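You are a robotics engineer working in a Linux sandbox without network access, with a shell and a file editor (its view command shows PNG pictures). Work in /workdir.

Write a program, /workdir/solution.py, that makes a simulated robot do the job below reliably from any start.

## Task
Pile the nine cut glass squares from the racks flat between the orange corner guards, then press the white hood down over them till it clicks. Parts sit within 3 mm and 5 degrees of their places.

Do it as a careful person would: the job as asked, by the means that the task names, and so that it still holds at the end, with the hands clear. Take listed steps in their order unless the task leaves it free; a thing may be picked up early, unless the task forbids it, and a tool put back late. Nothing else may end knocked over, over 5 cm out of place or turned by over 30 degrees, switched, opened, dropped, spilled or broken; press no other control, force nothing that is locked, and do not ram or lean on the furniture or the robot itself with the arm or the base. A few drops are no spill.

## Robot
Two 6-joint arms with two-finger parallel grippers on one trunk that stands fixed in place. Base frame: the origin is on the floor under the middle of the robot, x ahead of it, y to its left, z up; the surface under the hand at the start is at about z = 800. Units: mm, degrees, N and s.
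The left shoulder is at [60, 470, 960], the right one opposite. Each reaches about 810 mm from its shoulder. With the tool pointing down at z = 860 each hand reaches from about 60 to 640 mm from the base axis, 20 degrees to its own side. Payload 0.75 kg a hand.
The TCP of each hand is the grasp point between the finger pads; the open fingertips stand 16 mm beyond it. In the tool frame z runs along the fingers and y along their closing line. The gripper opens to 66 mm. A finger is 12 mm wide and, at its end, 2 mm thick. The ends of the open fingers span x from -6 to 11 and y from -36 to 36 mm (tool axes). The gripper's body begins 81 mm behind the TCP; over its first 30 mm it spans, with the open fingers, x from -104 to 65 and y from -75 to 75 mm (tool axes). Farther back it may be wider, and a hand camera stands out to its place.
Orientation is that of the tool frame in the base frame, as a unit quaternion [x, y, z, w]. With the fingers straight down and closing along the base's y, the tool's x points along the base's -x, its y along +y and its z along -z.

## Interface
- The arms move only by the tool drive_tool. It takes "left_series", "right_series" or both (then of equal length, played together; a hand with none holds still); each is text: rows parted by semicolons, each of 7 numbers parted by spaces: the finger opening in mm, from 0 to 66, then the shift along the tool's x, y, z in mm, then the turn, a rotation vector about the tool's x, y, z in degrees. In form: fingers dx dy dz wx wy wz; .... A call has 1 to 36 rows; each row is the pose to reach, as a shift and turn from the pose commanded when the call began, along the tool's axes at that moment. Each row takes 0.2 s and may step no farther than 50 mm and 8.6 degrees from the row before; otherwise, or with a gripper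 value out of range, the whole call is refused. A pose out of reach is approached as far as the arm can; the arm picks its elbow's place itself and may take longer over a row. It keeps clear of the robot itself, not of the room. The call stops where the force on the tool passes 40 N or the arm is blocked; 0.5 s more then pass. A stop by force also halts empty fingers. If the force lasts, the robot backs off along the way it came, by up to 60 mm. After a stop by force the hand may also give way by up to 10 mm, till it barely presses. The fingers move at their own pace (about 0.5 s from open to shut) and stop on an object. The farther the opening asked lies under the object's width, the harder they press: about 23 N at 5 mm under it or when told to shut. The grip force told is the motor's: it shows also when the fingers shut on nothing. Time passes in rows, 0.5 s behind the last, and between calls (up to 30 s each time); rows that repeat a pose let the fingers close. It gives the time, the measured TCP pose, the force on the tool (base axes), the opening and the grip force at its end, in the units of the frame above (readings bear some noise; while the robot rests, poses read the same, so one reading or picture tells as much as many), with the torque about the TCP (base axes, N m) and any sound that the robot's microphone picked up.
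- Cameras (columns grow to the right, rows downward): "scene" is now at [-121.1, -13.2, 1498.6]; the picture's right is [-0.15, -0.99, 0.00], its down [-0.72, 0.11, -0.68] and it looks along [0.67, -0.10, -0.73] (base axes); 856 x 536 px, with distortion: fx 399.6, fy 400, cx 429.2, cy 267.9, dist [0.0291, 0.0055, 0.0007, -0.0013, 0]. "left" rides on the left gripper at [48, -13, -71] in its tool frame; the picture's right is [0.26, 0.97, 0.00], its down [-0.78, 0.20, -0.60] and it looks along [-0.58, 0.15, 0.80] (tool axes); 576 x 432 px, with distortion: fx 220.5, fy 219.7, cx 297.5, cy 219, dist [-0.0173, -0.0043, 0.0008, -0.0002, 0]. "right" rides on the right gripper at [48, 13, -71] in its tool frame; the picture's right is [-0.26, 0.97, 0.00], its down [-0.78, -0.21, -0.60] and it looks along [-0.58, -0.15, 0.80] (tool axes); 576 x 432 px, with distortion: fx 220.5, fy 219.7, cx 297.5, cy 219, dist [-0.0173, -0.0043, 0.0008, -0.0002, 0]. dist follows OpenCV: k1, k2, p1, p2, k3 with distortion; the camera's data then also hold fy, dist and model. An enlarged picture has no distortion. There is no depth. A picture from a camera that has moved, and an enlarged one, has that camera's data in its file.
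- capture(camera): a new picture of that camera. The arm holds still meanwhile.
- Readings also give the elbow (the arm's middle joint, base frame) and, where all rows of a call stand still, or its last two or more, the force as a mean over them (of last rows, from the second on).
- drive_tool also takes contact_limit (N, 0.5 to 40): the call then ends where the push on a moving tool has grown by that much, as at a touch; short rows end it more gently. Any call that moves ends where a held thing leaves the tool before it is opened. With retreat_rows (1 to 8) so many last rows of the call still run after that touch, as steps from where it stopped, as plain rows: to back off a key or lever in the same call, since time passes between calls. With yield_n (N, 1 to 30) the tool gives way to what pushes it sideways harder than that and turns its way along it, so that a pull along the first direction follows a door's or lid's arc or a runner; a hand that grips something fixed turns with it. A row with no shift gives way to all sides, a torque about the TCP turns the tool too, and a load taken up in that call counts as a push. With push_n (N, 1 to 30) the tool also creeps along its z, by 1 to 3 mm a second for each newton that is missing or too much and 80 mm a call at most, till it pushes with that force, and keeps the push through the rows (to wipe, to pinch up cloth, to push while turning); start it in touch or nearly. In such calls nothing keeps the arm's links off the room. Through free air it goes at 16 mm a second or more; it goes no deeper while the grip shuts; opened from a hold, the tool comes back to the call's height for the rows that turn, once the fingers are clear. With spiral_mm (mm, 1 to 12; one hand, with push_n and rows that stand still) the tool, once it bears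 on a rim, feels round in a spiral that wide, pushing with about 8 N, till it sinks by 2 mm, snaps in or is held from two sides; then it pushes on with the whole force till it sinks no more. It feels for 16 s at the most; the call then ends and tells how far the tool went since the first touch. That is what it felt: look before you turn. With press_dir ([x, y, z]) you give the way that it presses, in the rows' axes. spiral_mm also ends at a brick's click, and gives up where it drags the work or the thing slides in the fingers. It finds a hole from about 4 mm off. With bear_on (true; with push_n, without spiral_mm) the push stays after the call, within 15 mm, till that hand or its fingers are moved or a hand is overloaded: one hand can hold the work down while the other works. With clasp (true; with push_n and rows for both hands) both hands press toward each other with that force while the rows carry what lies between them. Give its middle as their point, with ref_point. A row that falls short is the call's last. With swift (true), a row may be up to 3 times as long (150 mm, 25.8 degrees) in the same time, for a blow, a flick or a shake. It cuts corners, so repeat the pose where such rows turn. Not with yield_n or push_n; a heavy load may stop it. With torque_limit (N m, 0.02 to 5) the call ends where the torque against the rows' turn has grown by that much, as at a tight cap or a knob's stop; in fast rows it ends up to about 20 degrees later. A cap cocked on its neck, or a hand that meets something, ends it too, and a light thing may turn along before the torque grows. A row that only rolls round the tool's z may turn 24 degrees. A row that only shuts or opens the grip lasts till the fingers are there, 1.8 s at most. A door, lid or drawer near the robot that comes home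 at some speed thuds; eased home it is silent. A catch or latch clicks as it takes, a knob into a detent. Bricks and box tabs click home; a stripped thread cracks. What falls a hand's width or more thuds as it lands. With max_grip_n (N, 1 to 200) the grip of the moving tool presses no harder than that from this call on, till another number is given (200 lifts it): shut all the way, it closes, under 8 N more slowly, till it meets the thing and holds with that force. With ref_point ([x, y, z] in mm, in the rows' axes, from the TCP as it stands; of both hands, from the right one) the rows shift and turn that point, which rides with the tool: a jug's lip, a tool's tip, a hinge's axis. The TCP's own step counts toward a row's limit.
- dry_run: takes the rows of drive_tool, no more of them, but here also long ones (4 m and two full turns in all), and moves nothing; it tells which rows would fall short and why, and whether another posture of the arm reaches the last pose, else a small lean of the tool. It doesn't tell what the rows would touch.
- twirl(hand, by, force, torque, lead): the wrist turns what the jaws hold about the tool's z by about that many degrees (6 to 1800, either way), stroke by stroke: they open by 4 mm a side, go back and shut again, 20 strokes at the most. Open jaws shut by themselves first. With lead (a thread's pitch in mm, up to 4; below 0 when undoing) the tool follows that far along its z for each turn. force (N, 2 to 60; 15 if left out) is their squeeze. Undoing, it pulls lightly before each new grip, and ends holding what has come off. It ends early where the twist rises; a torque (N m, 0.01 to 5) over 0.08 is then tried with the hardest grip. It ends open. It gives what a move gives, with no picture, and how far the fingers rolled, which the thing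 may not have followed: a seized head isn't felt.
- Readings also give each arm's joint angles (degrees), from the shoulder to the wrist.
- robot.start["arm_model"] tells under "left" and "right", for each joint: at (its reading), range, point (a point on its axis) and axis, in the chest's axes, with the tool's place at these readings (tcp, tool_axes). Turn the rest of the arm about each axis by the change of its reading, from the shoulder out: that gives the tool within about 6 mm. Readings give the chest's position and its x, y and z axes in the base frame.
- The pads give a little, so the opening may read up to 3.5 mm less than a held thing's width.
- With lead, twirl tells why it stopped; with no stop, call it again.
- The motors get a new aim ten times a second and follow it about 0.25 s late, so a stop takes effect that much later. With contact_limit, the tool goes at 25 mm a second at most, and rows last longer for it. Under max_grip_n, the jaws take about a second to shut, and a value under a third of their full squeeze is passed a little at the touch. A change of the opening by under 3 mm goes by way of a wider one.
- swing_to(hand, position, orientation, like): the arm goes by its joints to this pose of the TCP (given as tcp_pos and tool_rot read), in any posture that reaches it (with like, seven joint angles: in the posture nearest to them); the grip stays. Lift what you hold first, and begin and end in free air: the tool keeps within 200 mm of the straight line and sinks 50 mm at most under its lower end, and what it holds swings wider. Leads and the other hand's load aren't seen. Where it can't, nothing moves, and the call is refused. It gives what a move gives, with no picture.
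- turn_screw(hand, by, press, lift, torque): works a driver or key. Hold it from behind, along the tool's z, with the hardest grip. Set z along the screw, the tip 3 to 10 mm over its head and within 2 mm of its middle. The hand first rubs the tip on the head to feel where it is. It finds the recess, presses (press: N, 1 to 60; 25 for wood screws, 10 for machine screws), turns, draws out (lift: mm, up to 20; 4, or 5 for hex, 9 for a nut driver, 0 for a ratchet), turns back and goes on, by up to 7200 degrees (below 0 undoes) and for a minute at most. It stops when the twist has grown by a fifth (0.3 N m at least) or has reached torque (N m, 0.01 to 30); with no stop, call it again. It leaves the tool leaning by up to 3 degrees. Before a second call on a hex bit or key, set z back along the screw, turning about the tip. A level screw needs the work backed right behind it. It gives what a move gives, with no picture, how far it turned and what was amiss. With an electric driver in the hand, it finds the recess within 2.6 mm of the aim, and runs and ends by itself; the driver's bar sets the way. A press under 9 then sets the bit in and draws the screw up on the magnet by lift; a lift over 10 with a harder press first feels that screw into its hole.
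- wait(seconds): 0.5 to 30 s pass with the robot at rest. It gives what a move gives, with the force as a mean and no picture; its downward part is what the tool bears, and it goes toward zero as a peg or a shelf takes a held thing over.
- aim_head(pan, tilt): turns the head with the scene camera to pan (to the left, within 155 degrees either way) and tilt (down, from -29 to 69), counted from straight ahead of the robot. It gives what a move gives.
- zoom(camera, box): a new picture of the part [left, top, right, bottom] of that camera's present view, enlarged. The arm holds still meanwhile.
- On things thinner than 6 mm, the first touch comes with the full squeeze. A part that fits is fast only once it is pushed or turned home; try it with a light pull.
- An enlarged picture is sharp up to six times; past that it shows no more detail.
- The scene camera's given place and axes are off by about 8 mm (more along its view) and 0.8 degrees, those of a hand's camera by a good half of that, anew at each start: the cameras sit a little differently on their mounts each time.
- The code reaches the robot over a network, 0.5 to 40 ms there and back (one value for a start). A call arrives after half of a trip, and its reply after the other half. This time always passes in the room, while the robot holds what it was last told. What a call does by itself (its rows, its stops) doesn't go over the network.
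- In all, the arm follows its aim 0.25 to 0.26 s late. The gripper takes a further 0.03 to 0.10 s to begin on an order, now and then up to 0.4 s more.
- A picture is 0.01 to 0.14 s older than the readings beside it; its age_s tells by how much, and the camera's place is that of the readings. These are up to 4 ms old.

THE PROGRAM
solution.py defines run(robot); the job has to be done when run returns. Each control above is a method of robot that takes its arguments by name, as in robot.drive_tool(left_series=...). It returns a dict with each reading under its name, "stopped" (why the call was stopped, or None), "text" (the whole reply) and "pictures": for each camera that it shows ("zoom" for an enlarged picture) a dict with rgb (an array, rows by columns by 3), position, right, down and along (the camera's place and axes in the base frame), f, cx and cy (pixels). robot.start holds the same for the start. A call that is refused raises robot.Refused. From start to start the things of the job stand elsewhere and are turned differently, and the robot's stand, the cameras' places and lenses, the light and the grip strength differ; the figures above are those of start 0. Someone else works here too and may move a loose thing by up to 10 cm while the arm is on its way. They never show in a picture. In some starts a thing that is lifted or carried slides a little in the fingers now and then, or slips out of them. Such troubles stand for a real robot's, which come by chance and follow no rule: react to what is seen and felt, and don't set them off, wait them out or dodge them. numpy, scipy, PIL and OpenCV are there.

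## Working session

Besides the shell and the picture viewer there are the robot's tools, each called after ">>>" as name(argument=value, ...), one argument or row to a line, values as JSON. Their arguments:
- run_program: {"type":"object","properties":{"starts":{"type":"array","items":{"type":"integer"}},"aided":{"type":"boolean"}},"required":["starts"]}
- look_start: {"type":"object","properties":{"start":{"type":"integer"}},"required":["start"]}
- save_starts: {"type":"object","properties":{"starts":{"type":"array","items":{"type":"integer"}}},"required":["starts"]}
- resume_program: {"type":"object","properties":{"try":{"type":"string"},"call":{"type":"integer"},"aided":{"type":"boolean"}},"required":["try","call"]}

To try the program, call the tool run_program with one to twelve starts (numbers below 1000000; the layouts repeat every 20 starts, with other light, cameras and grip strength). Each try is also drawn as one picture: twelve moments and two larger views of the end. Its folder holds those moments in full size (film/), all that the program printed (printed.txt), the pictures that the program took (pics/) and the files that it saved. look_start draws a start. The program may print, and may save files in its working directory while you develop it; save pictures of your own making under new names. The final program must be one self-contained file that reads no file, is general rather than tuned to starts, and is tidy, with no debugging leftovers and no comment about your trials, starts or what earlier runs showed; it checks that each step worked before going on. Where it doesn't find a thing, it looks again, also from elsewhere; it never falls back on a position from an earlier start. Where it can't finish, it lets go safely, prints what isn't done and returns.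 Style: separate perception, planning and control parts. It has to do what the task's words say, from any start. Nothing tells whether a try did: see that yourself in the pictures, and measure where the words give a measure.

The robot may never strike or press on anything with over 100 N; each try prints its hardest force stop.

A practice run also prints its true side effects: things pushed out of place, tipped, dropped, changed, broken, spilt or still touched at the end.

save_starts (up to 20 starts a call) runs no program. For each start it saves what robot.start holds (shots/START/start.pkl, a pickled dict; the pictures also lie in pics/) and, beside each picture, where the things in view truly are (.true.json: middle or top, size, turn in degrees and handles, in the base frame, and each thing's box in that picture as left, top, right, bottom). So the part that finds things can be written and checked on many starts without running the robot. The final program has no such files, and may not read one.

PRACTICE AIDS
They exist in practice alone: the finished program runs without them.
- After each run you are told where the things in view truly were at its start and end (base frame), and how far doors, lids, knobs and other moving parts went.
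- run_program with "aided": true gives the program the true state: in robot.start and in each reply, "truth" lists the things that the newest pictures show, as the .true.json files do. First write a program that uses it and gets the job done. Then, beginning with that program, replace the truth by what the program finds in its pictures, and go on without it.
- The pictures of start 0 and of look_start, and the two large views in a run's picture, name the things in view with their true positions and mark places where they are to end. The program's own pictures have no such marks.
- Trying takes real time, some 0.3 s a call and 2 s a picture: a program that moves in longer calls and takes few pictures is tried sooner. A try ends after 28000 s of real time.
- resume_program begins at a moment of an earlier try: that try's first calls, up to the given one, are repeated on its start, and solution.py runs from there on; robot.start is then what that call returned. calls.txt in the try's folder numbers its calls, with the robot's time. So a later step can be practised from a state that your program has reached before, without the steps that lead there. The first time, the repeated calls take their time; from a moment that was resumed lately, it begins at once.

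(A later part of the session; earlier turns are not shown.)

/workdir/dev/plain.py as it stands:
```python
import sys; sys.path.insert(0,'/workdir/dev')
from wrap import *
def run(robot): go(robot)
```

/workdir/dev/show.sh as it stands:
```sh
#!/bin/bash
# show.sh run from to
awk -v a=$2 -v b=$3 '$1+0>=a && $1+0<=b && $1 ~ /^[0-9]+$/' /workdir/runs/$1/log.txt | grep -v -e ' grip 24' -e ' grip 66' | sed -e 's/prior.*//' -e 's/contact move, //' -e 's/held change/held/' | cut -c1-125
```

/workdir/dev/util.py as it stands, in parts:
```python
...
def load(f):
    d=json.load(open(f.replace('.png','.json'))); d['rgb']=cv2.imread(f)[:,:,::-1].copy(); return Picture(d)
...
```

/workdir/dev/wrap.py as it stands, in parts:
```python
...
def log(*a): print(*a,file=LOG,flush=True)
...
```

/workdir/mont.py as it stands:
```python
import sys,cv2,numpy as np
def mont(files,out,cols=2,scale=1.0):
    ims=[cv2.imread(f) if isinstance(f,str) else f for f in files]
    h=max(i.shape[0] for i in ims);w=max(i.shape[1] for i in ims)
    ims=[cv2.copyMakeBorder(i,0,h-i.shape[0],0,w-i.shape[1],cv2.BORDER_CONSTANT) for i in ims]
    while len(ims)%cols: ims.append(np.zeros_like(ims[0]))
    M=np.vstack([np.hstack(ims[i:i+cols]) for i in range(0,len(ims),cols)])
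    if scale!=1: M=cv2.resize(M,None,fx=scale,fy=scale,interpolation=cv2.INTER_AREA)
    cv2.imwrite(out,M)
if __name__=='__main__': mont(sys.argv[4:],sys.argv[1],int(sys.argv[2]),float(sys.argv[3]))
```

```bash
cd /workdir; cp sol.py dev/final_036.py; r=runs/036_start201; grep -n -E 'aim_head' $r/calls.txt; wc -l $r/calls.txt; grep -n aim_head runs/036_start205/calls.txt; tail -42 runs/036_start205/calls.txt | awk '{printf "%s:%s:%s ",$1,$2,substr($4,1,5)}'; echo; ls $r/pics | grep png | tr '\n' ' ' | sed 's/.png//g'
```

```text
11:11 22.6 s aim_head
273:273 560.7 s aim_head
332:332 682.3 s aim_head
335:335 684.3 s aim_head
368 runs/036_start201/calls.txt
11:11 23.3 s aim_head
315:315 661.0 s aim_head
288:603.8:captu 289:606.3:drive 290:607.7:drive 291:611.7:drive 292:611.7:captu 293:616.6:drive 294:616.6:zoom 295:618.9:drive 296:620.4:drive 297:620.4:captu 298:623.8:drive 299:625.3:drive 300:626.9:drive 301:628.4:drive 302:628.4:captu 303:632.8:drive 304:635.6:drive 305:637.8:drive 306:639.8:drive 307:642.1:drive 308:645.0:drive 309:646.6:drive 310:647.5:drive 311:649.9:drive 312:654.6:drive 313:659.1:drive 314:659.9:drive 315:661.0:aim_h 316:661.1:captu 317:661.2:zoom 318:666.4:drive 319:670.7:drive 320:673.0:drive 321:675.2:drive 322:676.3:drive 323:677.9:drive 324:679.4:drive 325:680.3:drive 326:682.7:drive 327:687.2:drive 328:691.8:drive 329:691.8:zoom 
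000_left 000_right 000_scene 003_left 006_left 010_right 012_right 015_scene 016_zoom 017_zoom 019_zoom 023_left 026_left 034_left 037_left 041_left 042_zoom 046_left 054_left 063_zoom 064_zoom 069_left 078_left 080_left 084_left 085_zoom 089_left 096_left 098_left 109_zoom 110_zoom 113_left 117_left 119_left 123_left 124_zoom 129_left 135_left 144_zoom 145_zoom 147_left 149_left 154_left 156_left 159_left 160_zoom 164_left 169_left 176_zoom 177_zoom 181_left 185_left 187_left 191_left 192_zoom 198_left 204_left 212_zoom 213_zoom 216_left 222_left 224_left 227_left 228_zoom 231_left 236_left 243_zoom 244_zoom 248_right 250_right 254_right 256_right 260_right 261_zoom 265_right 269_right 277_zoom 278_zoom 281_right 283_right 288_right 290_right 293_right 294_zoom 297_right 301_right 308_zoom 309_zoom 311_right 313_right 318_scene 319_zoom 320_zoom 321_zoom 322_zoom 323_zoom 325_right 327_right 331_right 333_right 338_right 339_zoom 347_right 350_right 361_zoom 362_zoom 364_right 365_zoom 368_right 370_right 380_scene 381_zoom 383_scene 384_zoom 385_zoom 386_zoom 387_zoom 390_right 391_zoom 393_right 395_right 399_right 402_zoom 407_right 416_zoom 
```

View /workdir/runs/036_start201/film.png

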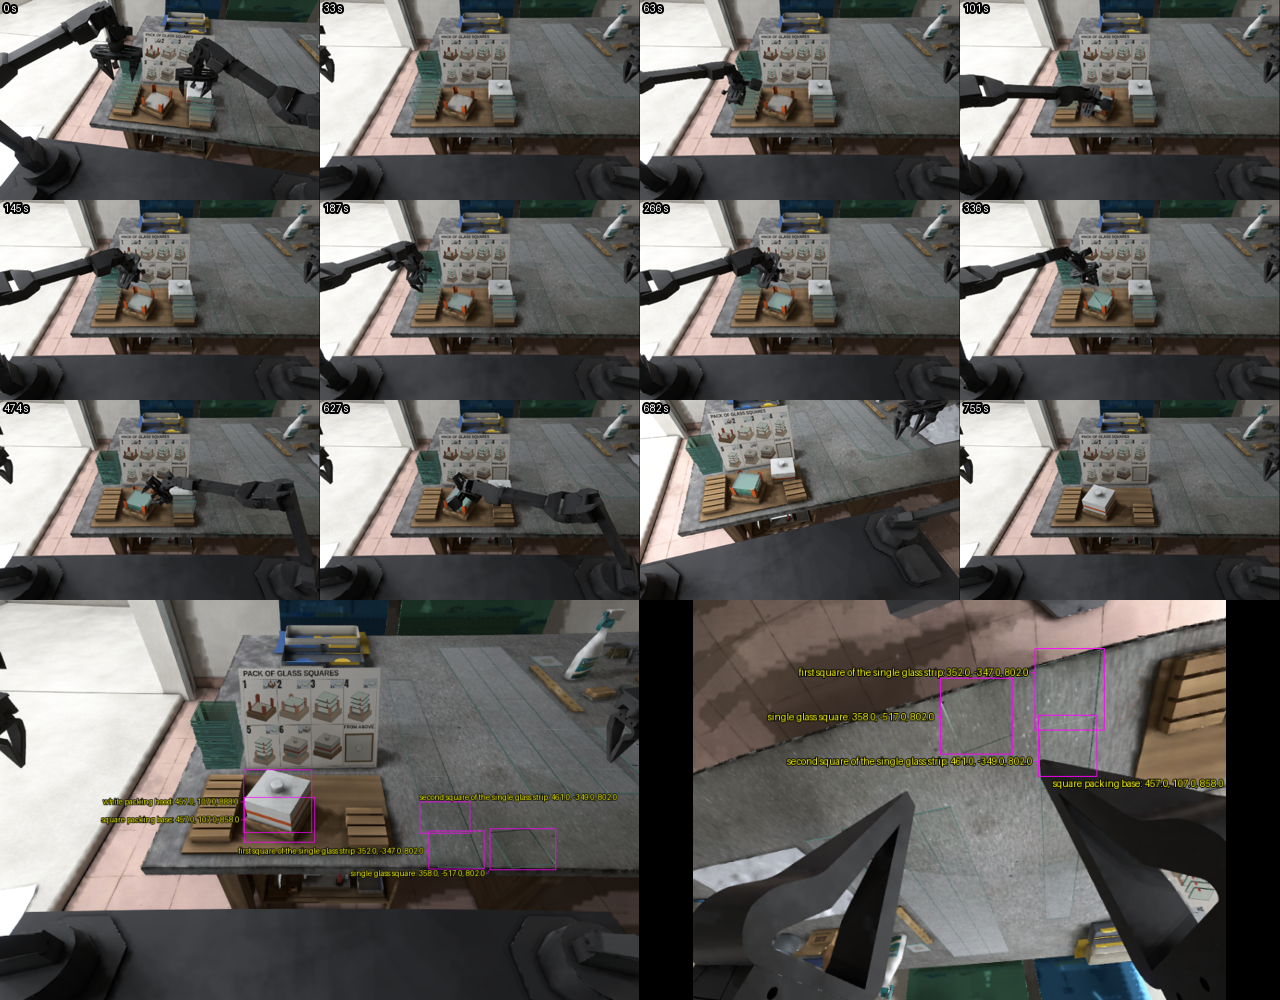

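```bash
cd /workdir; r=runs/036_start201/pics; python3 mont.py pics/m.png 3 0.62 $r/311_right.png $r/313_right.png $r/325_right.png $r/362_zoom.png $r/370_right.png $r/385_zoom.png; sed -n '322,332p' runs/036_start201/calls.txt | tr '\n' ' '
```

```text
322 663.7 s drive_tool 323 663.8 s capture 324 666.1 s drive_tool 325 667.5 s drive_tool 326 670.2 s drive_tool 327 671.8 s drive_tool 328 674.3 s drive_tool 329 675.0 s drive_tool 330 680.4 s drive_tool 331 681.1 s swing_to 332 682.3 s aim_head 
```

View /workdir/pics/m.png

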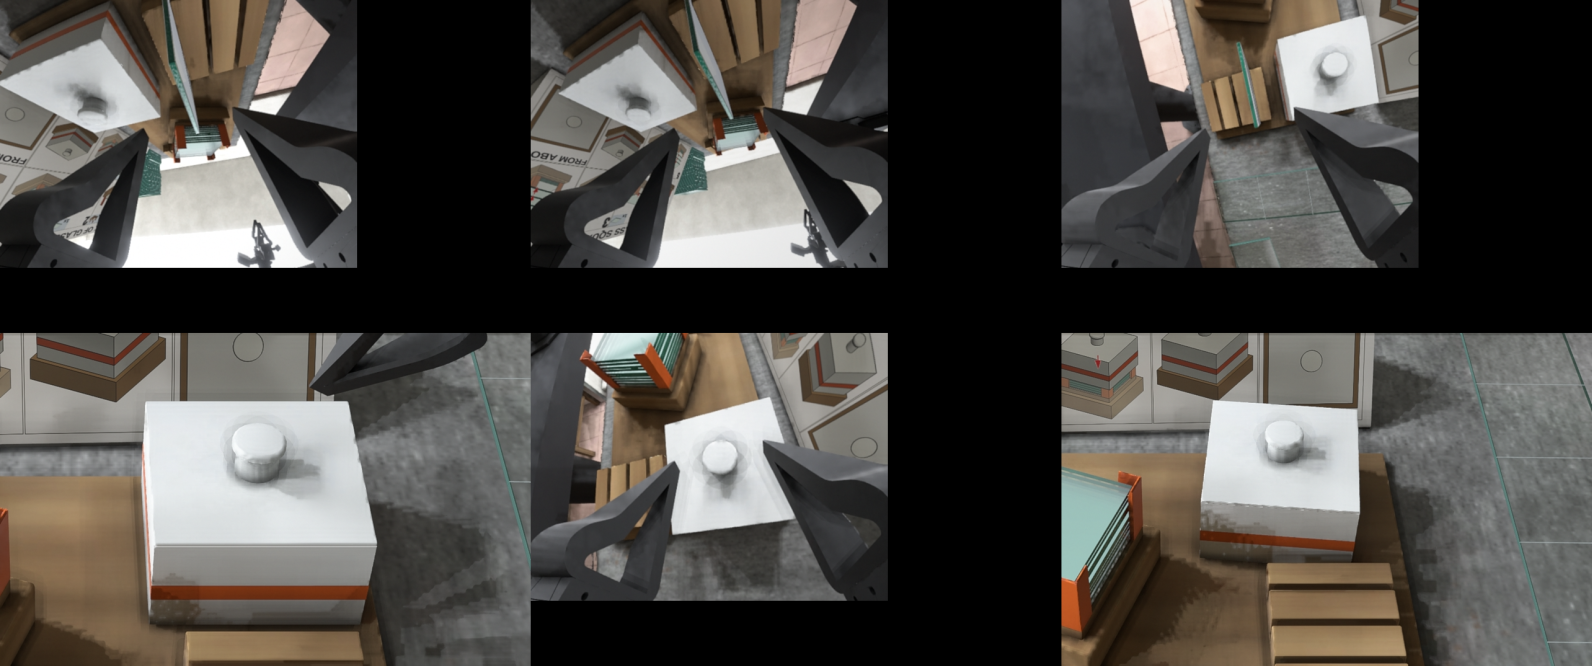

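```bash
cd /workdir; python3 - <<'P'
import pickle,glob,numpy as np,re
np.set_printoptions(precision=0,suppress=True)
for d in sorted(glob.glob('runs/026_*')+glob.glob('runs/03[345]_*')):
    try: M=pickle.load(open(d+'/moves.pkl','rb'))
    except Exception: continue
    L=open(d+'/log.txt').read(); c=re.findall(r'Cover\(yaw=(\d+), tilt=(-?\d+)',L); sn=re.findall(r'(\d+) drive_tool heard snap',L)
    off={int(a):float(b) for a,b in re.findall(r'(\d+) contact move, off \[\S+ \S+ (\S+)\]',L)}
    if sn: print(d[5:],c[-1],' '.join('%s%.0f/%.0fN'%('*' if m['n']==int(sn[0]) else '',off.get(m['n'],0),m['force'][2]) for m in M if m['load']=='on'))
P
cp dev/plain.py solution.py
```

```text
026_start27 ('300', '30') 5/-1N *11/12N -0/4N
026_start39 ('240', '30') *5/6N -0/-3N
026_start42 ('345', '-15') *4/1N -0/-3N
026_start43 ('165', '50') *4/0N -0/-2N
026_start46 ('240', '15') *4/5N 0/-2N
026_start48 ('315', '15') 4/4N *10/11N 0/-6N
026_start50 ('135', '15') *5/6N 0/-9N
026_start51 ('135', '40') *4/3N 0/-2N
026_start57 ('315', '30') *4/4N -0/-1N
026_start58 ('15', '-60') *4/0N 0/-2N
033_start49 ('165', '50') 7/-0N 12/7N *18/9N -0/-1N
033_start58 ('15', '-60') *4/-0N -0/-2N
034_start42 ('75', '-15') 6/-2N *12/-2N -0/-4N
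034_start49 ('0', '-60') *3/0N -0/-2N
034_start58 ('75', '-60') 4/1N *11/4N 0/-1N
035_start100 ('210', '30') *4/-4N -0/2N
035_start103 ('285', '50') 4/2N 10/9N *17/16N 0/-3N
035_start107 ('300', '30') *4/4N 0/0N
035_start110 ('195', '15') *5/7N 0/-6N
035_start112 ('150', '60') *4/1N 0/-2N
035_start113 ('45', '-30') *5/3N -0/-3N
035_start115 ('285', '40') *4/6N -0/-2N
035_start116 ('60', '-40') 5/-1N *11/5N 0/-2N
035_start117 ('225', '30') 6/4N *12/9N 0/-1N
035_start119 ('240', '30') *5/-0N -0/-4N
```

>>> run_program(
  starts=[205,201],
  aided=true,
)

```text
start 205: the program ran to its end; ended at 650 s after 315 calls; force stops 0; side effects: none; picture: runs/037_start205/film.png
truly, at the start (base frame, mm): square packing base middle [502.0, 118.0, 858.0], turned -60.0 degrees; cut glass square middle [393.0, 302.0, 871.0], turned -89.0 degrees; cut glass square middle [429.0, 302.0, 871.0], turned -89.0 degrees; cut glass square middle [465.0, 303.0, 871.0], turned -89.0 degrees; cut glass square middle [501.0, 303.0, 871.0], turned -89.0 degrees; cut glass square middle [537.0, 304.0, 871.0], turned -89.0 degrees; cut glass square middle [573.0, 304.0, 871.0], turned -89.0 degrees; cut glass square middle [372.0, -98.0, 871.0], turned -89.0 degrees; cut glass square middle [408.0, -98.0, 871.0], turned -89.0 degrees; cut glass square middle [444.0, -98.0, 871.0], turned -89.0 degrees; white packing hood middle [563.0, -91.0, 855.0], turned -89.0 degrees; single glass square middle [358.0, -467.0, 802.0], turned -83.0 degrees; first square of the left glass strip middle [606.0, -638.0, 802.0], turned -90.0 degrees; first square of the middle glass strip middle [606.0, -748.0, 802.0], turned -90.0 degrees; packing board middle [486.0, 103.0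, 818.0], turned -89.0 degrees; first square of the right glass strip middle [607.0, -858.0, 802.0], turned -90.0 degrees
truly, at the end (base frame, mm): square packing base middle [504.0, 119.0, 858.0], turned -61.0 degrees; cut glass square middle [503.0, 118.0, 856.0], turned -61.0 degrees; cut glass square middle [503.0, 118.0, 861.0], turned -61.0 degrees; cut glass square middle [504.0, 120.0, 866.0], turned -61.0 degrees; cut glass square middle [503.0, 117.0, 871.0], turned -151.0 degrees; cut glass square middle [503.0, 118.0, 876.0], turned -61.0 degrees; cut glass square middle [504.0, 118.0, 881.0], turned -61.0 degrees; cut glass square middle [503.0, 118.0, 891.0], turned -61.0 degrees; cut glass square middle [504.0, 120.0, 896.0], turned 119.0 degrees; white packing hood middle [504.0, 119.0, 888.0], turned -61.0 degrees; single glass square middle [358.0, -467.0, 802.0], turned -83.0 degrees; first square of the single glass strip middle [352.0, -297.0, 802.0], turned -91.0 degrees; second square of the single glass strip middle [461.0, -299.0, 802.0], turned -91.0 degrees
315 Done: the panes lie flat between the guards and the hood has clicked home.

start 201: the program ran to its end; ended at 792 s after 374 calls; force stops 0; side effects: none; picture: runs/037_start201/film.png
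truly, at the start (base frame, mm): square packing base middle [456.0, 107.0, 858.0], turned 159.0 degrees; cut glass square middle [391.0, 278.0, 871.0], turned -90.0 degrees; cut glass square middle [427.0, 279.0, 871.0], turned -90.0 degrees; cut glass square middle [463.0, 279.0, 871.0], turned -90.0 degrees; cut glass square middle [499.0, 279.0, 871.0], turned -90.0 degrees; cut glass square middle [535.0, 279.0, 871.0], turned -90.0 degrees; cut glass square middle [571.0, 279.0, 871.0], turned -90.0 degrees; cut glass square middle [366.0, -122.0, 871.0], turned -90.0 degrees; cut glass square middle [402.0, -122.0, 871.0], turned -90.0 degrees; cut glass square middle [438.0, -121.0, 871.0], turned -90.0 degrees; white packing hood middle [557.0, -116.0, 855.0], turned -90.0 degrees; packing board middle [481.0, 79.0, 818.0], turned -90.0 degrees; first square of the single glass strip middle [352.0, -347.0, 802.0], turned -91.0 degrees; second square of the single glass strip middle [461.0, -349.0, 802.0], turned -91.0 degrees; leaflet middle [758.0, 28.0, 933.0], turned -88.0 degrees; third square of the single glass strip middle [570.0, -351.0, 802.0], turned -91.0 degrees
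truly, at the end (base frame, mm): square packing base middle [457.0, 107.0, 858.0], turned 159.0 degrees; cut glass square middle [458.0, 106.0, 856.0], turned -111.0 degrees; cut glass square middle [457.0, 106.0, 861.0], turned -111.0 degrees; cut glass square middle [458.0, 107.0, 866.0], turned -111.0 degrees; cut glass square middle [458.0, 107.0, 871.0], turned -111.0 degrees; cut glass square middle [456.0, 106.0, 876.0], turned -21.0 degrees; cut glass square middle [458.0, 107.0, 881.0], turned -111.0 degrees; cut glass square middle [457.0, 107.0, 886.0], turned -21.0 degrees; cut glass square middle [457.0, 107.0, 891.0], turned 159.0 degrees; cut glass square middle [457.0, 107.0, 896.0], turned 159.0 degrees; white packing hood middle [457.0, 107.0, 888.0], turned -111.0 degrees; single glass square middle [358.0, -517.0, 802.0], turned -83.0 degrees; first square of the single glass strip middle [352.0, -347.0, 802.0], turned -91.0 degrees; second square of the single glass strip middle [461.0, -349.0, 802.0], turned -91.0 degrees
234 reseating
247 Setback: the last pane does not lie flat.
255 reseating
270 Setback: the last pane does not lie flat.
374 Done: the panes lie flat between the guards and the hood has clicked home.
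```

```bash
cd /workdir; python3 dev/odd.py 037; dev/show.sh 037_start205 285 316 | grep -v -e settle -e ' hood \[' | cut -c1-110; python3 dev/brief.py 037_start201 | sed -n '8,9p' | cut -c1-600; grep -E '^2(3|4|5|6|7)[0-9] (pile|base)' runs/037_start201/log.txt | grep pile | cut -c1-70
```

```text
037_start201 pile z -1.0..1.4 sup>=0.80 tilt<=2.2 err [3.1 5.6 2.5] miss 1.9 tilt 45 28:H[1,0,4,-1,0,0] 128:H[0,0,4,0,0,0] <234 reseating> <247 Setback: the last pane does not lie flat.> <255 reseating> <270 Setback: the last pane does not lie flat.> 297:up9 298:H[-1,0,1,1,5,0]
037_start205 pile z -0.8..1.0 sup>=0.94 tilt<=0.8 err [4.1 4.1 2.7] miss 2.3 tilt 26 
287 base [-0.2 -0.1 0.0 -0.0 0.1 0.0] sup 0.98/224 z2 0 
287 pile [0.3 0.5 0.5 -0.0 -0.6 0.1] sup 0.95/131 z2 1 
288 COVER None
288 COVER (np.float64(58.48243010531487), Cover(yaw=15, tilt=-60, side=0))
291 base [0.6 -1.8 1.4 -0.1 -0.1 -0.1] sup 0.98/116 z2 4 
297 grip 0 29.6
299 TRUE-believed [0.1 0.7 -0.7] base at [503.0, 118.0, 858.0] -60.0 depth 0
299 held [2.7 1.3 -1.5 -0.4 -0.2 -0.8] in base [-51.9 -213.1 126.7]
301 base [-0.1 0.3 -0.1 0.0 0.1 -0.0] sup 0.95/192 z2 0 
304 TRUE-believed [1.4 -0.1 -1.3] base at [503.0, 118.0, 858.0] -60.0 depth 0
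304 held [1.2 -0.8 -0.1 0.1 0.1 0.6] in base [0.5 0.0 105.3]
304 base [0.0 0.0 0.0 0.0 0.0 0.0] sup 0.00/0 z2 0 
305 off [-0.1 0.3 5.5] 0.5 deg op 29.6 33.3
306 off [0.4 -0.5 2.1] 0.3 deg op 29.6 32.4
307 off [-0.3 0.8 6.1] 0.5 deg op 29.6 33.4
308 off [-0.0 1.4 13.3] 1.1 deg op 29.6 32.9
309 drive_tool heard snap
309 off [0.4 1.0 19.0] 1.3 deg op 28.8 30.5
310 off [0.0 -0.1 0.0] 0.2 deg op 28.8 30.3
312 off [0.4 0.7 -0.7] 0.3 deg op 65.5 0.0
315 SAID Done: the panes lie flat between the guards and the hood has clicked home.
174 #5 l 90,200,180,30,70 L0,180,60 -1 -1 1 3 4 0 pile(0.9,0.96/159)
202 #6 r -116,-200,0,0,0 L90,0,45 0 -0 -0 1 0 pile(-0.9,0.80/163) pile(-0.9,0.81/162) <234 reseating> 6 8 -0 pile(-1.0,0.82/163) <247 Setback: the last pane does not lie flat.> pile(-1.0,0.82/162) pile(-1.0,0.81/162) <255 reseating> 7 8 1 pile(-0.9,0.82/162) <270 Setback: the last pane does not lie flat.> pile(-0.5,0.90/162)
232 pile [-0.1 -0.6 -0.9 2.0 -0.5 1.0] sup 0.80/163 z2 3 prior [0.8 0.
234 pile [-0.1 -0.6 -0.9 2.0 -0.6 1.0] sup 0.81/162 z2 3 prior [0.8 0.
247 pile [-0.1 -0.5 -1.0 2.0 -0.5 0.9] sup 0.82/163 z2 3 prior [0.8 0.
254 pile [-0.1 -0.5 -1.0 2.0 -0.5 0.8] sup 0.82/162 z2 3 prior [0.8 0.
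255 pile [-0.1 -0.5 -1.0 2.1 -0.5 0.8] sup 0.81/162 z2 3 prior [0.8 0.
270 pile [-0.0 -0.7 -0.9 2.1 -0.5 0.9] sup 0.82/162 z2 3 prior [0.8 0.
277 pile [-0.3 0.3 -0.5 0.6 -0.5 0.2] sup 0.90/162 z2 0 prior [0.8 0.8
```

```bash
cd /workdir; r=runs/037_start201; ls $r/pics | grep zoom.png | tr '\n' ' ' | sed 's/_zoom.png//g'; python3 - <<'P'
import cv2,sys
sys.path.insert(0,'/workdir'); from mont import mont
r='/workdir/runs/037_start201/'
ims=[cv2.imread(r+f) for f in ('o234_pile.jpg','o277_pile.jpg')]
mont([cv2.resize(i[40:500,170:690],None,fx=1.5,fy=1.5,interpolation=cv2.INTER_CUBIC) for i in ims],'/workdir/pics/m.png',2)
P
```

```text
016 017 018 037 061 062 078 098 099 113 132 133 148 174 175 190 207 208 222 237 238 256 271 273 277 288 292 293 294 295 296 299 312 316 317 318 319 320 334 359 360 374 391 392 395 408 422 
```

View /workdir/pics/m.png

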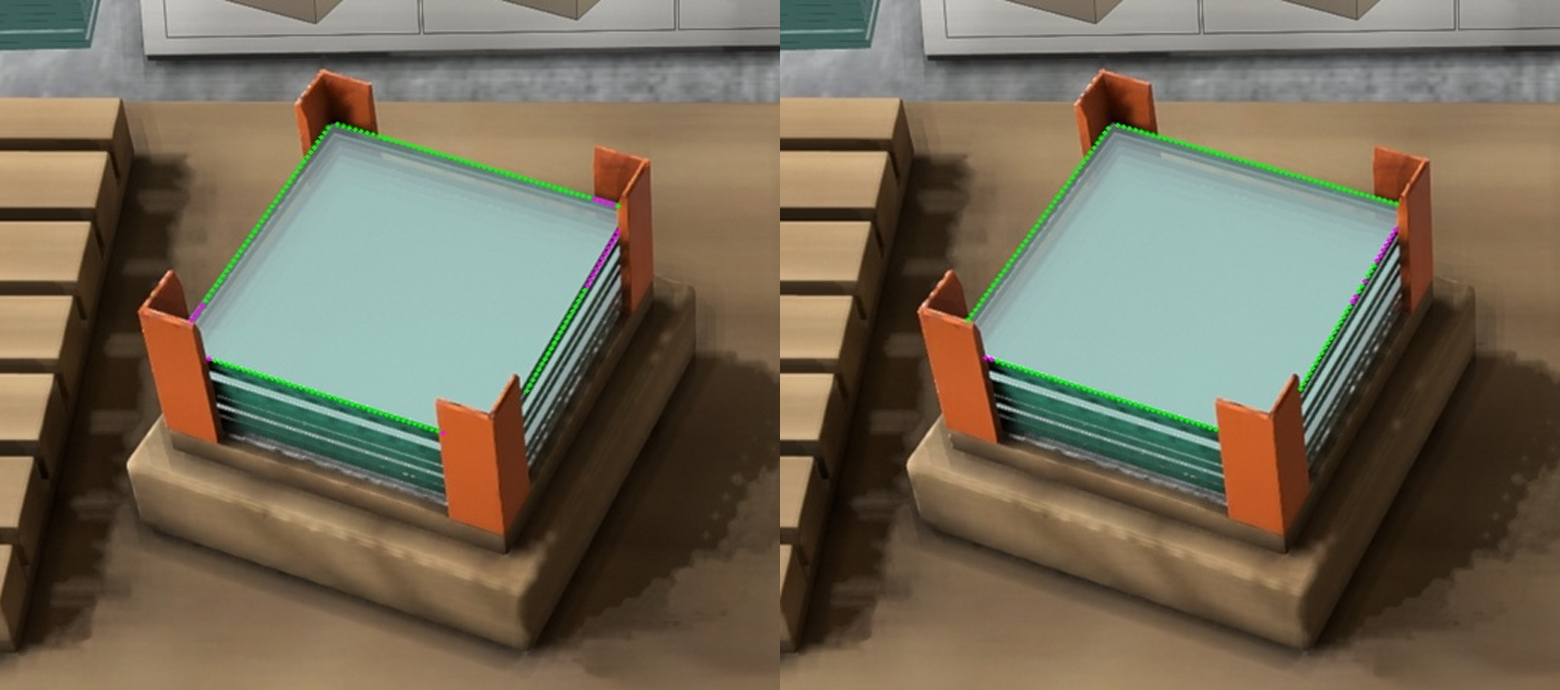

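```bash
cd /workdir && ls && cat build.sh && cmp sol.py dev/final_036.py && wc -l src/*.py && cat solution.py
```

```text
__pycache__
build.sh
crop.py
dev
fit0.py
mont.py
pics
runs
shots
sol.py
solution.py
src
start0
tab.py
#!/bin/bash
cd /workdir/src
python3 - <<'P'
import glob
open('/workdir/sol.py','w').write('\n\n\n'.join(open(f).read().strip('\n') for f in sorted(glob.glob('[a-z]_*.py')))+'\n')
P
  208 src/a_geometry.py
  550 src/b_perception.py
  306 src/c_planning.py
  670 src/d_control.py
 1734 total
import sys; sys.path.insert(0,'/workdir/dev')
from wrap import *
def run(robot): go(robot)
```

```bash
cd /workdir && cat src/d_control.py | sed -n 1,420p
```

```text
# =============================================================================
# Control
# =============================================================================

class Trouble(Exception):
    """A step did not work."""


class Load:
    """What a hand carries: a body, its pose in the tool's frame, and its poses on the way up from its place."""

    def __init__(self, body, held, way):
        self.body, self.held, self.gripped, self.way = body, held, held, way

    lift = property(lambda self: self.way @ inverse(self.held))


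class Arm:
    """Moves one arm along paths of postures, and makes up for its joints' friction.

    Each joint rests behind its aim by a lag that depends on the way it last turned, and the shoulder's also on
    how far the arm leans out. The lags are learnt as it goes.
    """

    FAST, GENTLE, SLOW = 130.0, 50.0, 25.0      # mm a second
    ROW_TIME, MOST_ROWS = 0.2, 30
    LAGS = ((-0.16, -1.46, -0.92, -0.4, -0.37, -0.27), (0.14, 0.1, 0.0, 0.44, 0.29, 0.23))
    LEAN_LAGS, LOAD_LAG = (-1.77, -0.53), -0.23

    def __init__(self, robot, belief, hand):
        self.robot, self.belief, self.hand = robot, belief, hand
        self.camera = HandCamera(robot, belief, hand)
        self.kinematics = self.camera.kinematics
        self.lags = np.array(self.LAGS)
        self.asked_opening = WIDE_OPEN
        self.reply = robot.start
        self.aim, self.aim_known = self.reading, False
        self.load, self.heard = None, ""

    reading = property(lambda self: tool_reading(self.reply, self.hand))
    opening = property(lambda self: self.reply[self.hand + "_opening"])
    offsets = property(lambda self: self.belief[self.hand, "joints"])
    joints = property(lambda self: self.kinematics.solve(self.reading) + self.offsets)
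    pose = property(lambda self: self.kinematics.tool(self.joints))

    def swing(self, tool):
        """Go to a pose in free air by the robot's own means; from then on the aim is known."""
        try:
            reply = self.robot.swing_to(hand=self.hand, position=tool[:3, 3].tolist(),
                                        orientation=Rotation.from_matrix(tool[:3, :3]).as_quat().tolist(),
                                        like=np.insert(self.kinematics.solve(tool), 2, 0).tolist())
        except self.robot.Refused:
            return False
        self.reply = reply
        self.aim, self.aim_known = (self.reading, False) if reply["stopped"] else (tool, True)
        return self.aim_known

    def send(self, aims):
        far, angle = gap(self.aim, aims[0])
        aims = [*line(self.aim, aims[0], int(max(far / 40, angle / 7)) + 1), *aims[1:]]
        rows = [(self.asked_opening, *to_step(inverse(self.aim) @ aim)) for aim in aims]
        series = "; ".join(" ".join(f"{value:.2f}" for value in row) for row in rows)
        self.reply = self.robot.drive_tool(**{self.hand + "_series": series})
        self.aim = aims[-1]
        self.heard += str(self.reply.get("heard") or "")
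        if self.reply["stopped"]:
            self.aim, self.aim_known = self.reading, False
            raise Trouble(f"the {self.hand} arm was stopped: {self.reply['stopped']}")

    def follow(self, postures, speed, free=True):
        """Go through these postures. In free air, what is left of the way at the end corrects the lags."""
        path = np.vstack([self.joints, postures])
        if np.isnan(path).any():
            raise Trouble(f"a pose is out of the {self.hand} arm's reach")
        tools = self.kinematics.tool(path)
        way = np.cumsum([0] + [max(far, 4.5 * angle) + 1e-6 for far, angle in map(gap, tools, tools[1:])])
        pieces = int(way[-1] / (speed * self.ROW_TIME * (self.MOST_ROWS - 3))) + 1
        count = int(way[-1] / pieces / (speed * self.ROW_TIME)) + 3
        pace = np.minimum(1, np.minimum(np.arange(count) + 0.5, np.arange(count)[::-1] + 0.5) / 2)
        for piece in range(pieces):
            marks = way[-1] * (piece + np.cumsum(pace) / pace.sum()) / pieces
            rows = np.column_stack([np.interp(marks, way, joint) for joint in path.T])
            self.push_through(rows, free)

    def push_through(self, rows, free):
        sides, side = [], np.zeros(6)
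        for change in np.diff(np.vstack([self.joints, rows]), axis=0):
            side = np.clip(side + change / 0.12, -1, 1)
            sides.append(side)
        lags = np.tile(self.lags[:, None], (1, len(rows), 1))
        lean = np.sin(np.radians(rows[:, 1] - self.offsets[1] + self.kinematics.crook))
        lags[..., 1] += np.outer(self.LEAN_LAGS, lean) + self.LOAD_LAG * bool(self.load)
        middle, band = rows + lags.mean(axis=0), (lags[1] - lags[0]) / 2
        aims = middle + band * np.array(sides)
        self.send(self.kinematics.tool(np.vstack([aims, aims[-1], middle[-1]]) - self.offsets))
        if free:
            left = np.clip(rows[-1] - self.joints, -0.8, 0.8)
            self.lags += 0.35 * left * [side < -0.7, side > 0.7]
            self.lags = self.lags.mean(axis=0) + np.outer((-1, 1), np.maximum((self.lags[1] - self.lags[0]) / 2, 0.08))

    def through(self, tools, speed, free=True):
        """Go straight from pose to pose."""
        poses = np.concatenate([line(a, b, 6) for a, b in zip([self.pose, *tools], tools)])
        self.follow(self.kinematics.solve(poses), speed, free)

    def miss(self, goal, points):
        """How far these points on the tool are from where the goal puts them; height counts half."""
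        return np.linalg.norm((apply(goal, points) - apply(self.pose, points)) * (1, 1, 0.5), axis=1).max()

    def settle(self, goal, points, tolerance, speed=GENTLE):
        for _ in range(6):
            if self.miss(goal, points) <= tolerance:
                break
            self.through([goal], speed)
        return self.miss(goal, points)

    def sink(self, goal):
        """Go slowly down to a pose; return how far above it the tool is held up."""
        self.through([goal], self.SLOW, False)
        return self.pose[2, 3] - goal[2, 3]

    def grip(self, opening):
        self.asked_opening = opening
        self.send([self.aim])

    def calibrate_camera(self):
        shots = [(self.camera.whole, self.opening)]
        for opening in (Pick.OPENING, WIDE_OPEN):
            self.grip(opening)
            shots.insert(0, (self.camera.capture(), self.opening))
        if not self.camera.calibrate(shots):
            raise Trouble(f"the fingers do not show in the {self.hand} camera")

    def points(self):
        """Points on the gripper and its load, in the tool's frame."""
        return carrying(self.load.body, self.load.held, self.opening) if self.load else gripper_points(WIDE_OPEN)

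    def bodies(self):
        """What the arm hides from the scene camera: groups of bodies, each with its pose."""
        forearm, tool = self.kinematics.links(self.joints)
        hand = [box(*spans) for spans in GRIPPER_BODY] + [box(both(40), both(40), (-230, -81))]
        hand += [body for side in (-1, 1) for body in finger_bodies(side, self.opening)]
        hand += [self.load.body.moved(self.load.held)] if self.load else []
        return (hand, tool), ([box(both(40), both(40), (-330, 30))], forearm)


class Job:
    """The job's steps. Each checks its outcome, and returns the step that follows or raises Trouble."""

    MOST_SETBACKS = 6       # in a row, with no pane laid between them
    HEAD_VIEWS = ((0, 47), (-14, 54), (14, 41))

    def __init__(self, robot):
        self.failures = Trouble, robot.Refused, np.linalg.LinAlgError
        self.belief = Belief()
        self.belief.put("level", [BOARD_Z], spread(1.5))
        self.room = Room(self.belief)
        self.scene = SceneCamera(robot, self.belief)
        self.arms = {hand: Arm(robot, self.belief, hand) for hand in RACKS}
        self.arm = self.arms["left"]
        self.pick = self.lay = self.cover = None
        self.released = None        # the last pane's pose in the tool's frame, once it was let go on the pile
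        self.step, self.setbacks = self.get_ready, 0
        self.ready, self.flat, self.clicked, self.finished = False, 0, False, False

    # ---- Moving --------------------------------------------------------------

    def route(self, tool):
        arm = self.arm
        route = plan_route(self.room, arm.kinematics, arm.joints, arm.kinematics.solve(tool), arm.points())
        if route is None:
            raise Trouble(f"there is no free way for the {arm.hand} arm")
        return route

    def travel(self, tool):
        self.arm.follow(self.route(tool), self.arm.FAST)

    @staticmethod
    def parking(arm):
        return shift(300, -520 * arm.kinematics.sense, 1150) @ turn("y", 180)

    def park(self):
        if gap(self.arm.pose, self.parking(self.arm))[0] > 60:
            self.travel(self.parking(self.arm))
        if not self.arm.aim_known:
            self.arm.swing(self.parking(self.arm))

    def step_aside(self, tool):
        """Go to this pose if there is a way to it, or else park."""
        try:
            route = self.route(tool)
        except Trouble:
            return self.park()
        self.arm.follow(route, self.arm.FAST)

    def employ(self, hand):
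        """Work with this arm from now on, and keep the other out of the way."""
        if hand != self.arm.hand:
            self.park()
            self.arm = self.arms[hand]

    def rise(self):
        """Lift the tool and its load clear of the work, as straight up as the arm can."""
        arm = self.arm
        lack = shortfall(apply(arm.pose, arm.points())[:, 2].min(), BOARD_Z + PANE_TOP + 20)
        inward = unit(arm.kinematics.root[:3, 3] - arm.pose[:3, 3]) * (1, 1, 0)
        for share in (0, 0.15, 0.3, 0.6) if lack else ():
            goal = shift(*(lack * (UP + share * inward))) @ arm.pose
            if arm.kinematics.slack(arm.kinematics.solve(goal)) > 0:
                return arm.through([goal], arm.GENTLE, False)

    def let_go(self, opening):
        """Open the jaws and draw them back off the load."""
        arm = self.arm
        arm.load = None
        arm.grip(opening)
        arm.through([shift(z=20) @ arm.pose @ shift(z=-35)], arm.GENTLE, False)

    # ---- Looking -------------------------------------------------------------

    def overview(self, points, behind_racks=True):
        """The scene camera's enlarged picture of these points, with the arm and the racked panes' edges masked."""
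        picture = self.scene.hide(self.scene.zoom(points), *self.arm.bodies())
        return self.scene.hide(picture, (pane_rims(self.room.slots), self.room.board)) if behind_racks else picture

    def base_overview(self):
        return self.overview(outline(self.room.base, PLINTH_HALF + 10, GUARD_TOP + 10))

    def rack_overview(self, slots):
        corners = [(x, y + side, z) for x, y in slots for side in both(PANE_SIDE / 2) for z in (RACK_TOP, PANE_TOP)]
        return self.overview(apply(self.room.board, corners), behind_racks=False)

    def locate(self, name, model, centre, spans, step, yaws):
        """Find a thing with the scene camera: first within these spans round a pose, then farther off."""
        for look, view in enumerate(self.HEAD_VIEWS):
            if look:
                self.scene.aim(*view)
            xs, ys = (np.arange(-span - 60 * look, span + 60 * look + 1, size) for span, size in zip(spans, step))
            corners = np.vstack([part.solid.corners for part in model.parts])
            region = np.vstack([corners + (x, y, 0) for x in xs[[0, -1]] for y in ys[[0, -1]]])
            picture = self.overview(apply(centre, 0.85 * region), behind_racks=name != "board")
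            if self.scene.scan(picture, name, model, centre, xs, ys, yaws):
                return
        raise Trouble(f"the {name} is not to be seen")

    def survey(self):
        """Find the racks, the base and the hood, or make sure that they are where they were."""
        room, scene, quarter = self.room, self.scene, np.arange(-45, 45, 6)
        scene.aim(*self.HEAD_VIEWS[0])
        known = "board" in self.belief.groups
        if known and room.slots:
            self.belief.loosen("board", adrift(3, 0.5))
            known = not scene.sight(self.rack_overview(room.slots), "board", rack_model(room.slots)).contrary
        if not known:
            self.locate("board", rack_model(room.slots), shift(430, 20, BOARD_Z), (130, 200), (4, 12), np.arange(-8, 9))
        if room.hood_is != "on":
            self.locate("base", base_model(room.piled), room.board @ shift(20), (150, 130), (5, 5), quarter)
        if room.hood_is == "aside":
            self.locate("hood", hood_model(), room.board @ shift(70, -190), (110, 130), (5, 5), quarter)

    def take_stock(self):
        """A pane that has left the fingers is on the pile if that has grown; if not, it is sought in its slot again."""
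        room = self.room
        if room.piled + len(room.slots) < PANE_COUNT:
            if self.pile_is_flat(room.piled + 1):
                room.piled += 1
            else:
                room.restock(self.pick.slot)

    def look(self, name, model, enlarged=None):
        """Sight a thing with the hand's camera; if it does not show, once more from a little aside."""
        arm = self.arm
        for again in (False, True):
            if again:
                arm.through([shift(z=10) @ arm.pose @ shift(0, 0, -15) @ turn("z", 8)], arm.GENTLE)
            picture = arm.camera.capture()
            if arm.load and not again:
                self.check_load(picture)
            if enlarged is not None:
                picture = arm.camera.zoom(enlarged)
            fit = arm.camera.sight(self.unobstructed(picture), name, model)
            if fit.clear:
                return fit
        raise Trouble(f"the {name} is not where it was")

    def unobstructed(self, picture):
        arm = self.arm
        return arm.camera.hide(picture, arm.opening, [arm.load.body.moved(arm.load.held)] if arm.load else [])

    def look_at_base(self):
        self.look("base", base_model(self.room.piled), outline(self.room.base, GUARD_OUTER + 8, GUARD_TOP))

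    def check_load(self, picture, knocked=False):
        """See how the load lies between the fingers now."""
        arm, load = self.arm, self.arm.load
        if self.room.hood_is == "carried":
            picture, model, doubts = arm.camera.hide(picture, arm.opening), hood_model(), HOOD_GRIP
        else:
            model, doubts = pane_model(load.held, arm.opening), [doubt + knocked * KNOCK for doubt in PANE_GRIP]
        fit, slid = arm.camera.follow_load(picture, model, load.gripped, doubts)
        if arm.opening < 1.5 or not fit.clear:
            raise Trouble("the load does not show between the fingers")
        load.held, load.gripped = fit.pose, fit.pose if slid or knocked else load.gripped

    def bring(self, goal, corners, tolerance):
        """Bring these corners of the load over the guards. goal() is asked anew, for the load may slide meanwhile."""
        arm = self.arm
        for _ in range(4):
            arm.settle(goal(), apply(arm.load.held, corners), tolerance)
            picture = arm.camera.capture()
            self.check_load(picture)
            if arm.camera.sight(self.unobstructed(picture), "base", base_model(self.room.piled)).contrary:
                raise Trouble("the base is not where it was")
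            if arm.miss(goal(), apply(arm.load.held, corners)) < tolerance + 0.8:
                return
        raise Trouble("the load cannot be brought in line with the guards")

    def pile_is_flat(self, count):
        """Whether the pile's top is level and as high as so many panes make it."""
        picture = self.base_overview()
        self.belief.loosen("base", adrift(1.5, 0.7))
        guards = self.scene.sight(picture, "base", base_model(count))
        if guards.contrary:
            raise Trouble("the base is not where it was")
        model = pile_model(count, inverse(guards.pose)[:3, 3])
        top = Search(picture, model, guards.pose, spread(0.8, 0.8, 3, 2.5, 2.5, 0.7)).best(3)
        return (guards.clear and top.support > 0.68 and top.found.min() > 12
                and -2 < top.step[2] < 3.3 and np.hypot(*top.step[3:5]) < 1.6)

    def hood_sits(self):
        """Whether the hood is down over the guards."""
        seat = self.room.base @ shift(z=PLINTH_TOP)
        picture = self.overview(outline(seat, HOOD_HALF + 15, KNOB_TOP))
        fit = self.scene.find(picture, hood_model(), seat, spread(2, 2, 3, 1, 1, 1))
        return fit.clear and max(gap(fit.pose, seat)) < 7

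    # ---- The panes -----------------------------------------------------------

    def get_ready(self):
        for arm in self.arms.values():
            if not arm.swing(self.parking(arm)):
                raise Trouble(f"the {arm.hand} arm does not get out of the way")
            arm.calibrate_camera()
        self.survey()
        self.ready = True
        return self.take_pane

    def choose_pane(self):
        """The arm and the pinch for the next pane: the foremost of a rack if that can be done."""
        room = self.room
        for slots in ([rack[0] for rack in room.racked.values() if rack], room.slots):
            plans = [(plan[0] + 12 * (arm is not self.arm), hand, plan[1]) for hand, arm in self.arms.items()
                     for slot in slots if (plan := plan_pane(room, arm.kinematics, arm.camera.mount[:3, 3], slot))]
            if plans:
                return min(plans)[1:]
        raise Trouble("no arm can bring another pane to the base")

    def take_pane(self):
        hand, pick = self.choose_pane()
        self.employ(hand)
        arm, room, self.pick, self.lay, self.released = self.arm, self.room, pick, None, None
        rack = next(slots for slots in room.racked.values() if pick.slot in slots)
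        tips = [(x, 0, FINGER_TIP) for x in both(20)]
        for back in (110, 50) if len(rack) in map(len, RACKS.values()) or self.setbacks else (50,):
            self.travel(pick.tool(room.board, back))
            fit = self.look("board", rack_model(rack))
        if fit.found[rack.index(pick.slot)] < 0.4 * fit.sought[rack.index(pick.slot)]:
            raise Trouble("a pane is not in its slot")
        arm.grip(pick.OPENING)
        arm.settle(pick.tool(room.board, 32), tips, 2.5)
        if arm.settle(pick.tool(room.board), tips, 1.3) > 4:
            raise Trouble("the fingers do not get round the pane")
        arm.load = Load(pane_body(), self.pinch(pick), pick.way(room.board))
        rack.remove(pick.slot)
        arm.through(arm.load.lift[1:], arm.GENTLE)
        return self.lay_pane

    def pinch(self, pick):
        """Shut the jaws on a pane; return its pose in the tool's frame. Both its ends show only while they are open."""
        arm, standing = self.arm, pick.way(self.room.board)[0]
        model = pane_model(inverse(arm.pose) @ standing, arm.opening, PANE_TOP - RACK_TOP)
        fit = arm.camera.find(arm.camera.capture(), model, standing, spread(3, 2, 3, 1, 0.7, 1))
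        arm.grip(0)
        if not PANE_THICK - 3.5 < arm.opening < PANE_THICK + 2:
            raise Trouble("the fingers shut on no pane")
        held = from_step(to_step(inverse(arm.pose) @ (fit.pose if fit.clear else standing)) * (1, 0, 1, 0, 1, 0))
        fit = arm.camera.find_held(arm.camera.capture(), pane_model(held, arm.opening, PANE_TOP - RACK_TOP), held,
                                   spread(0.5, 0.8, 0.2, 1, 0.2, 0.7))
        return fit.pose if fit.clear else held

    def lay_pane(self):
        arm, room, load = self.arm, self.room, self.arm.load
        camera, floor = arm.camera.mount[:3, 3], pile_top(room.piled)
        lay = self.lay = plan_lay(room, arm.kinematics, camera, load.held, arm.joints)
        if lay is None:
            raise Trouble("the pane cannot be laid as it is held")
        self.travel(lay.viewing(room.base, load.held, camera))
        self.look_at_base()
        approach = [lay.holding(room.base, load.held, height, lay.GAP) for height in (lay.ABOVE, lay.ENTRY + 12)]
        arm.through(approach, arm.GENTLE)
        base = self.stand_pane(floor)
        arm.load, self.released = None, load.held
        room.piled += 1
        lack = lay.release_depth(floor) - grip_depth(load.held)
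        if abs(lack) > 3.5:
            arm.grip(PANE_THICK + 5)
            self.released = load.held @ shift(z=-lack)
            arm.sink(lay.holding(base, self.released, floor, 1.5))
        arm.grip(WIDE_OPEN)
        self.ease_down(lay.lowering(base, self.released, floor), arm.GENTLE)
        self.step_aside(load.lift[-1])
        return self.check_pile

    def stand_pane(self, floor):
        """Stand the pane on the pile by the far guards; return the base's pose, shifted as the pane found it.

        A corner that is caught on a guard stays higher than the other, so the next try is made toward the lower one.
        """
        arm, room, lay, load, aside = self.arm, self.room, self.lay, self.arm.load, np.eye(4)
        holding = lambda height, gap: lay.holding(aside @ room.base, load.held, height, gap)
```

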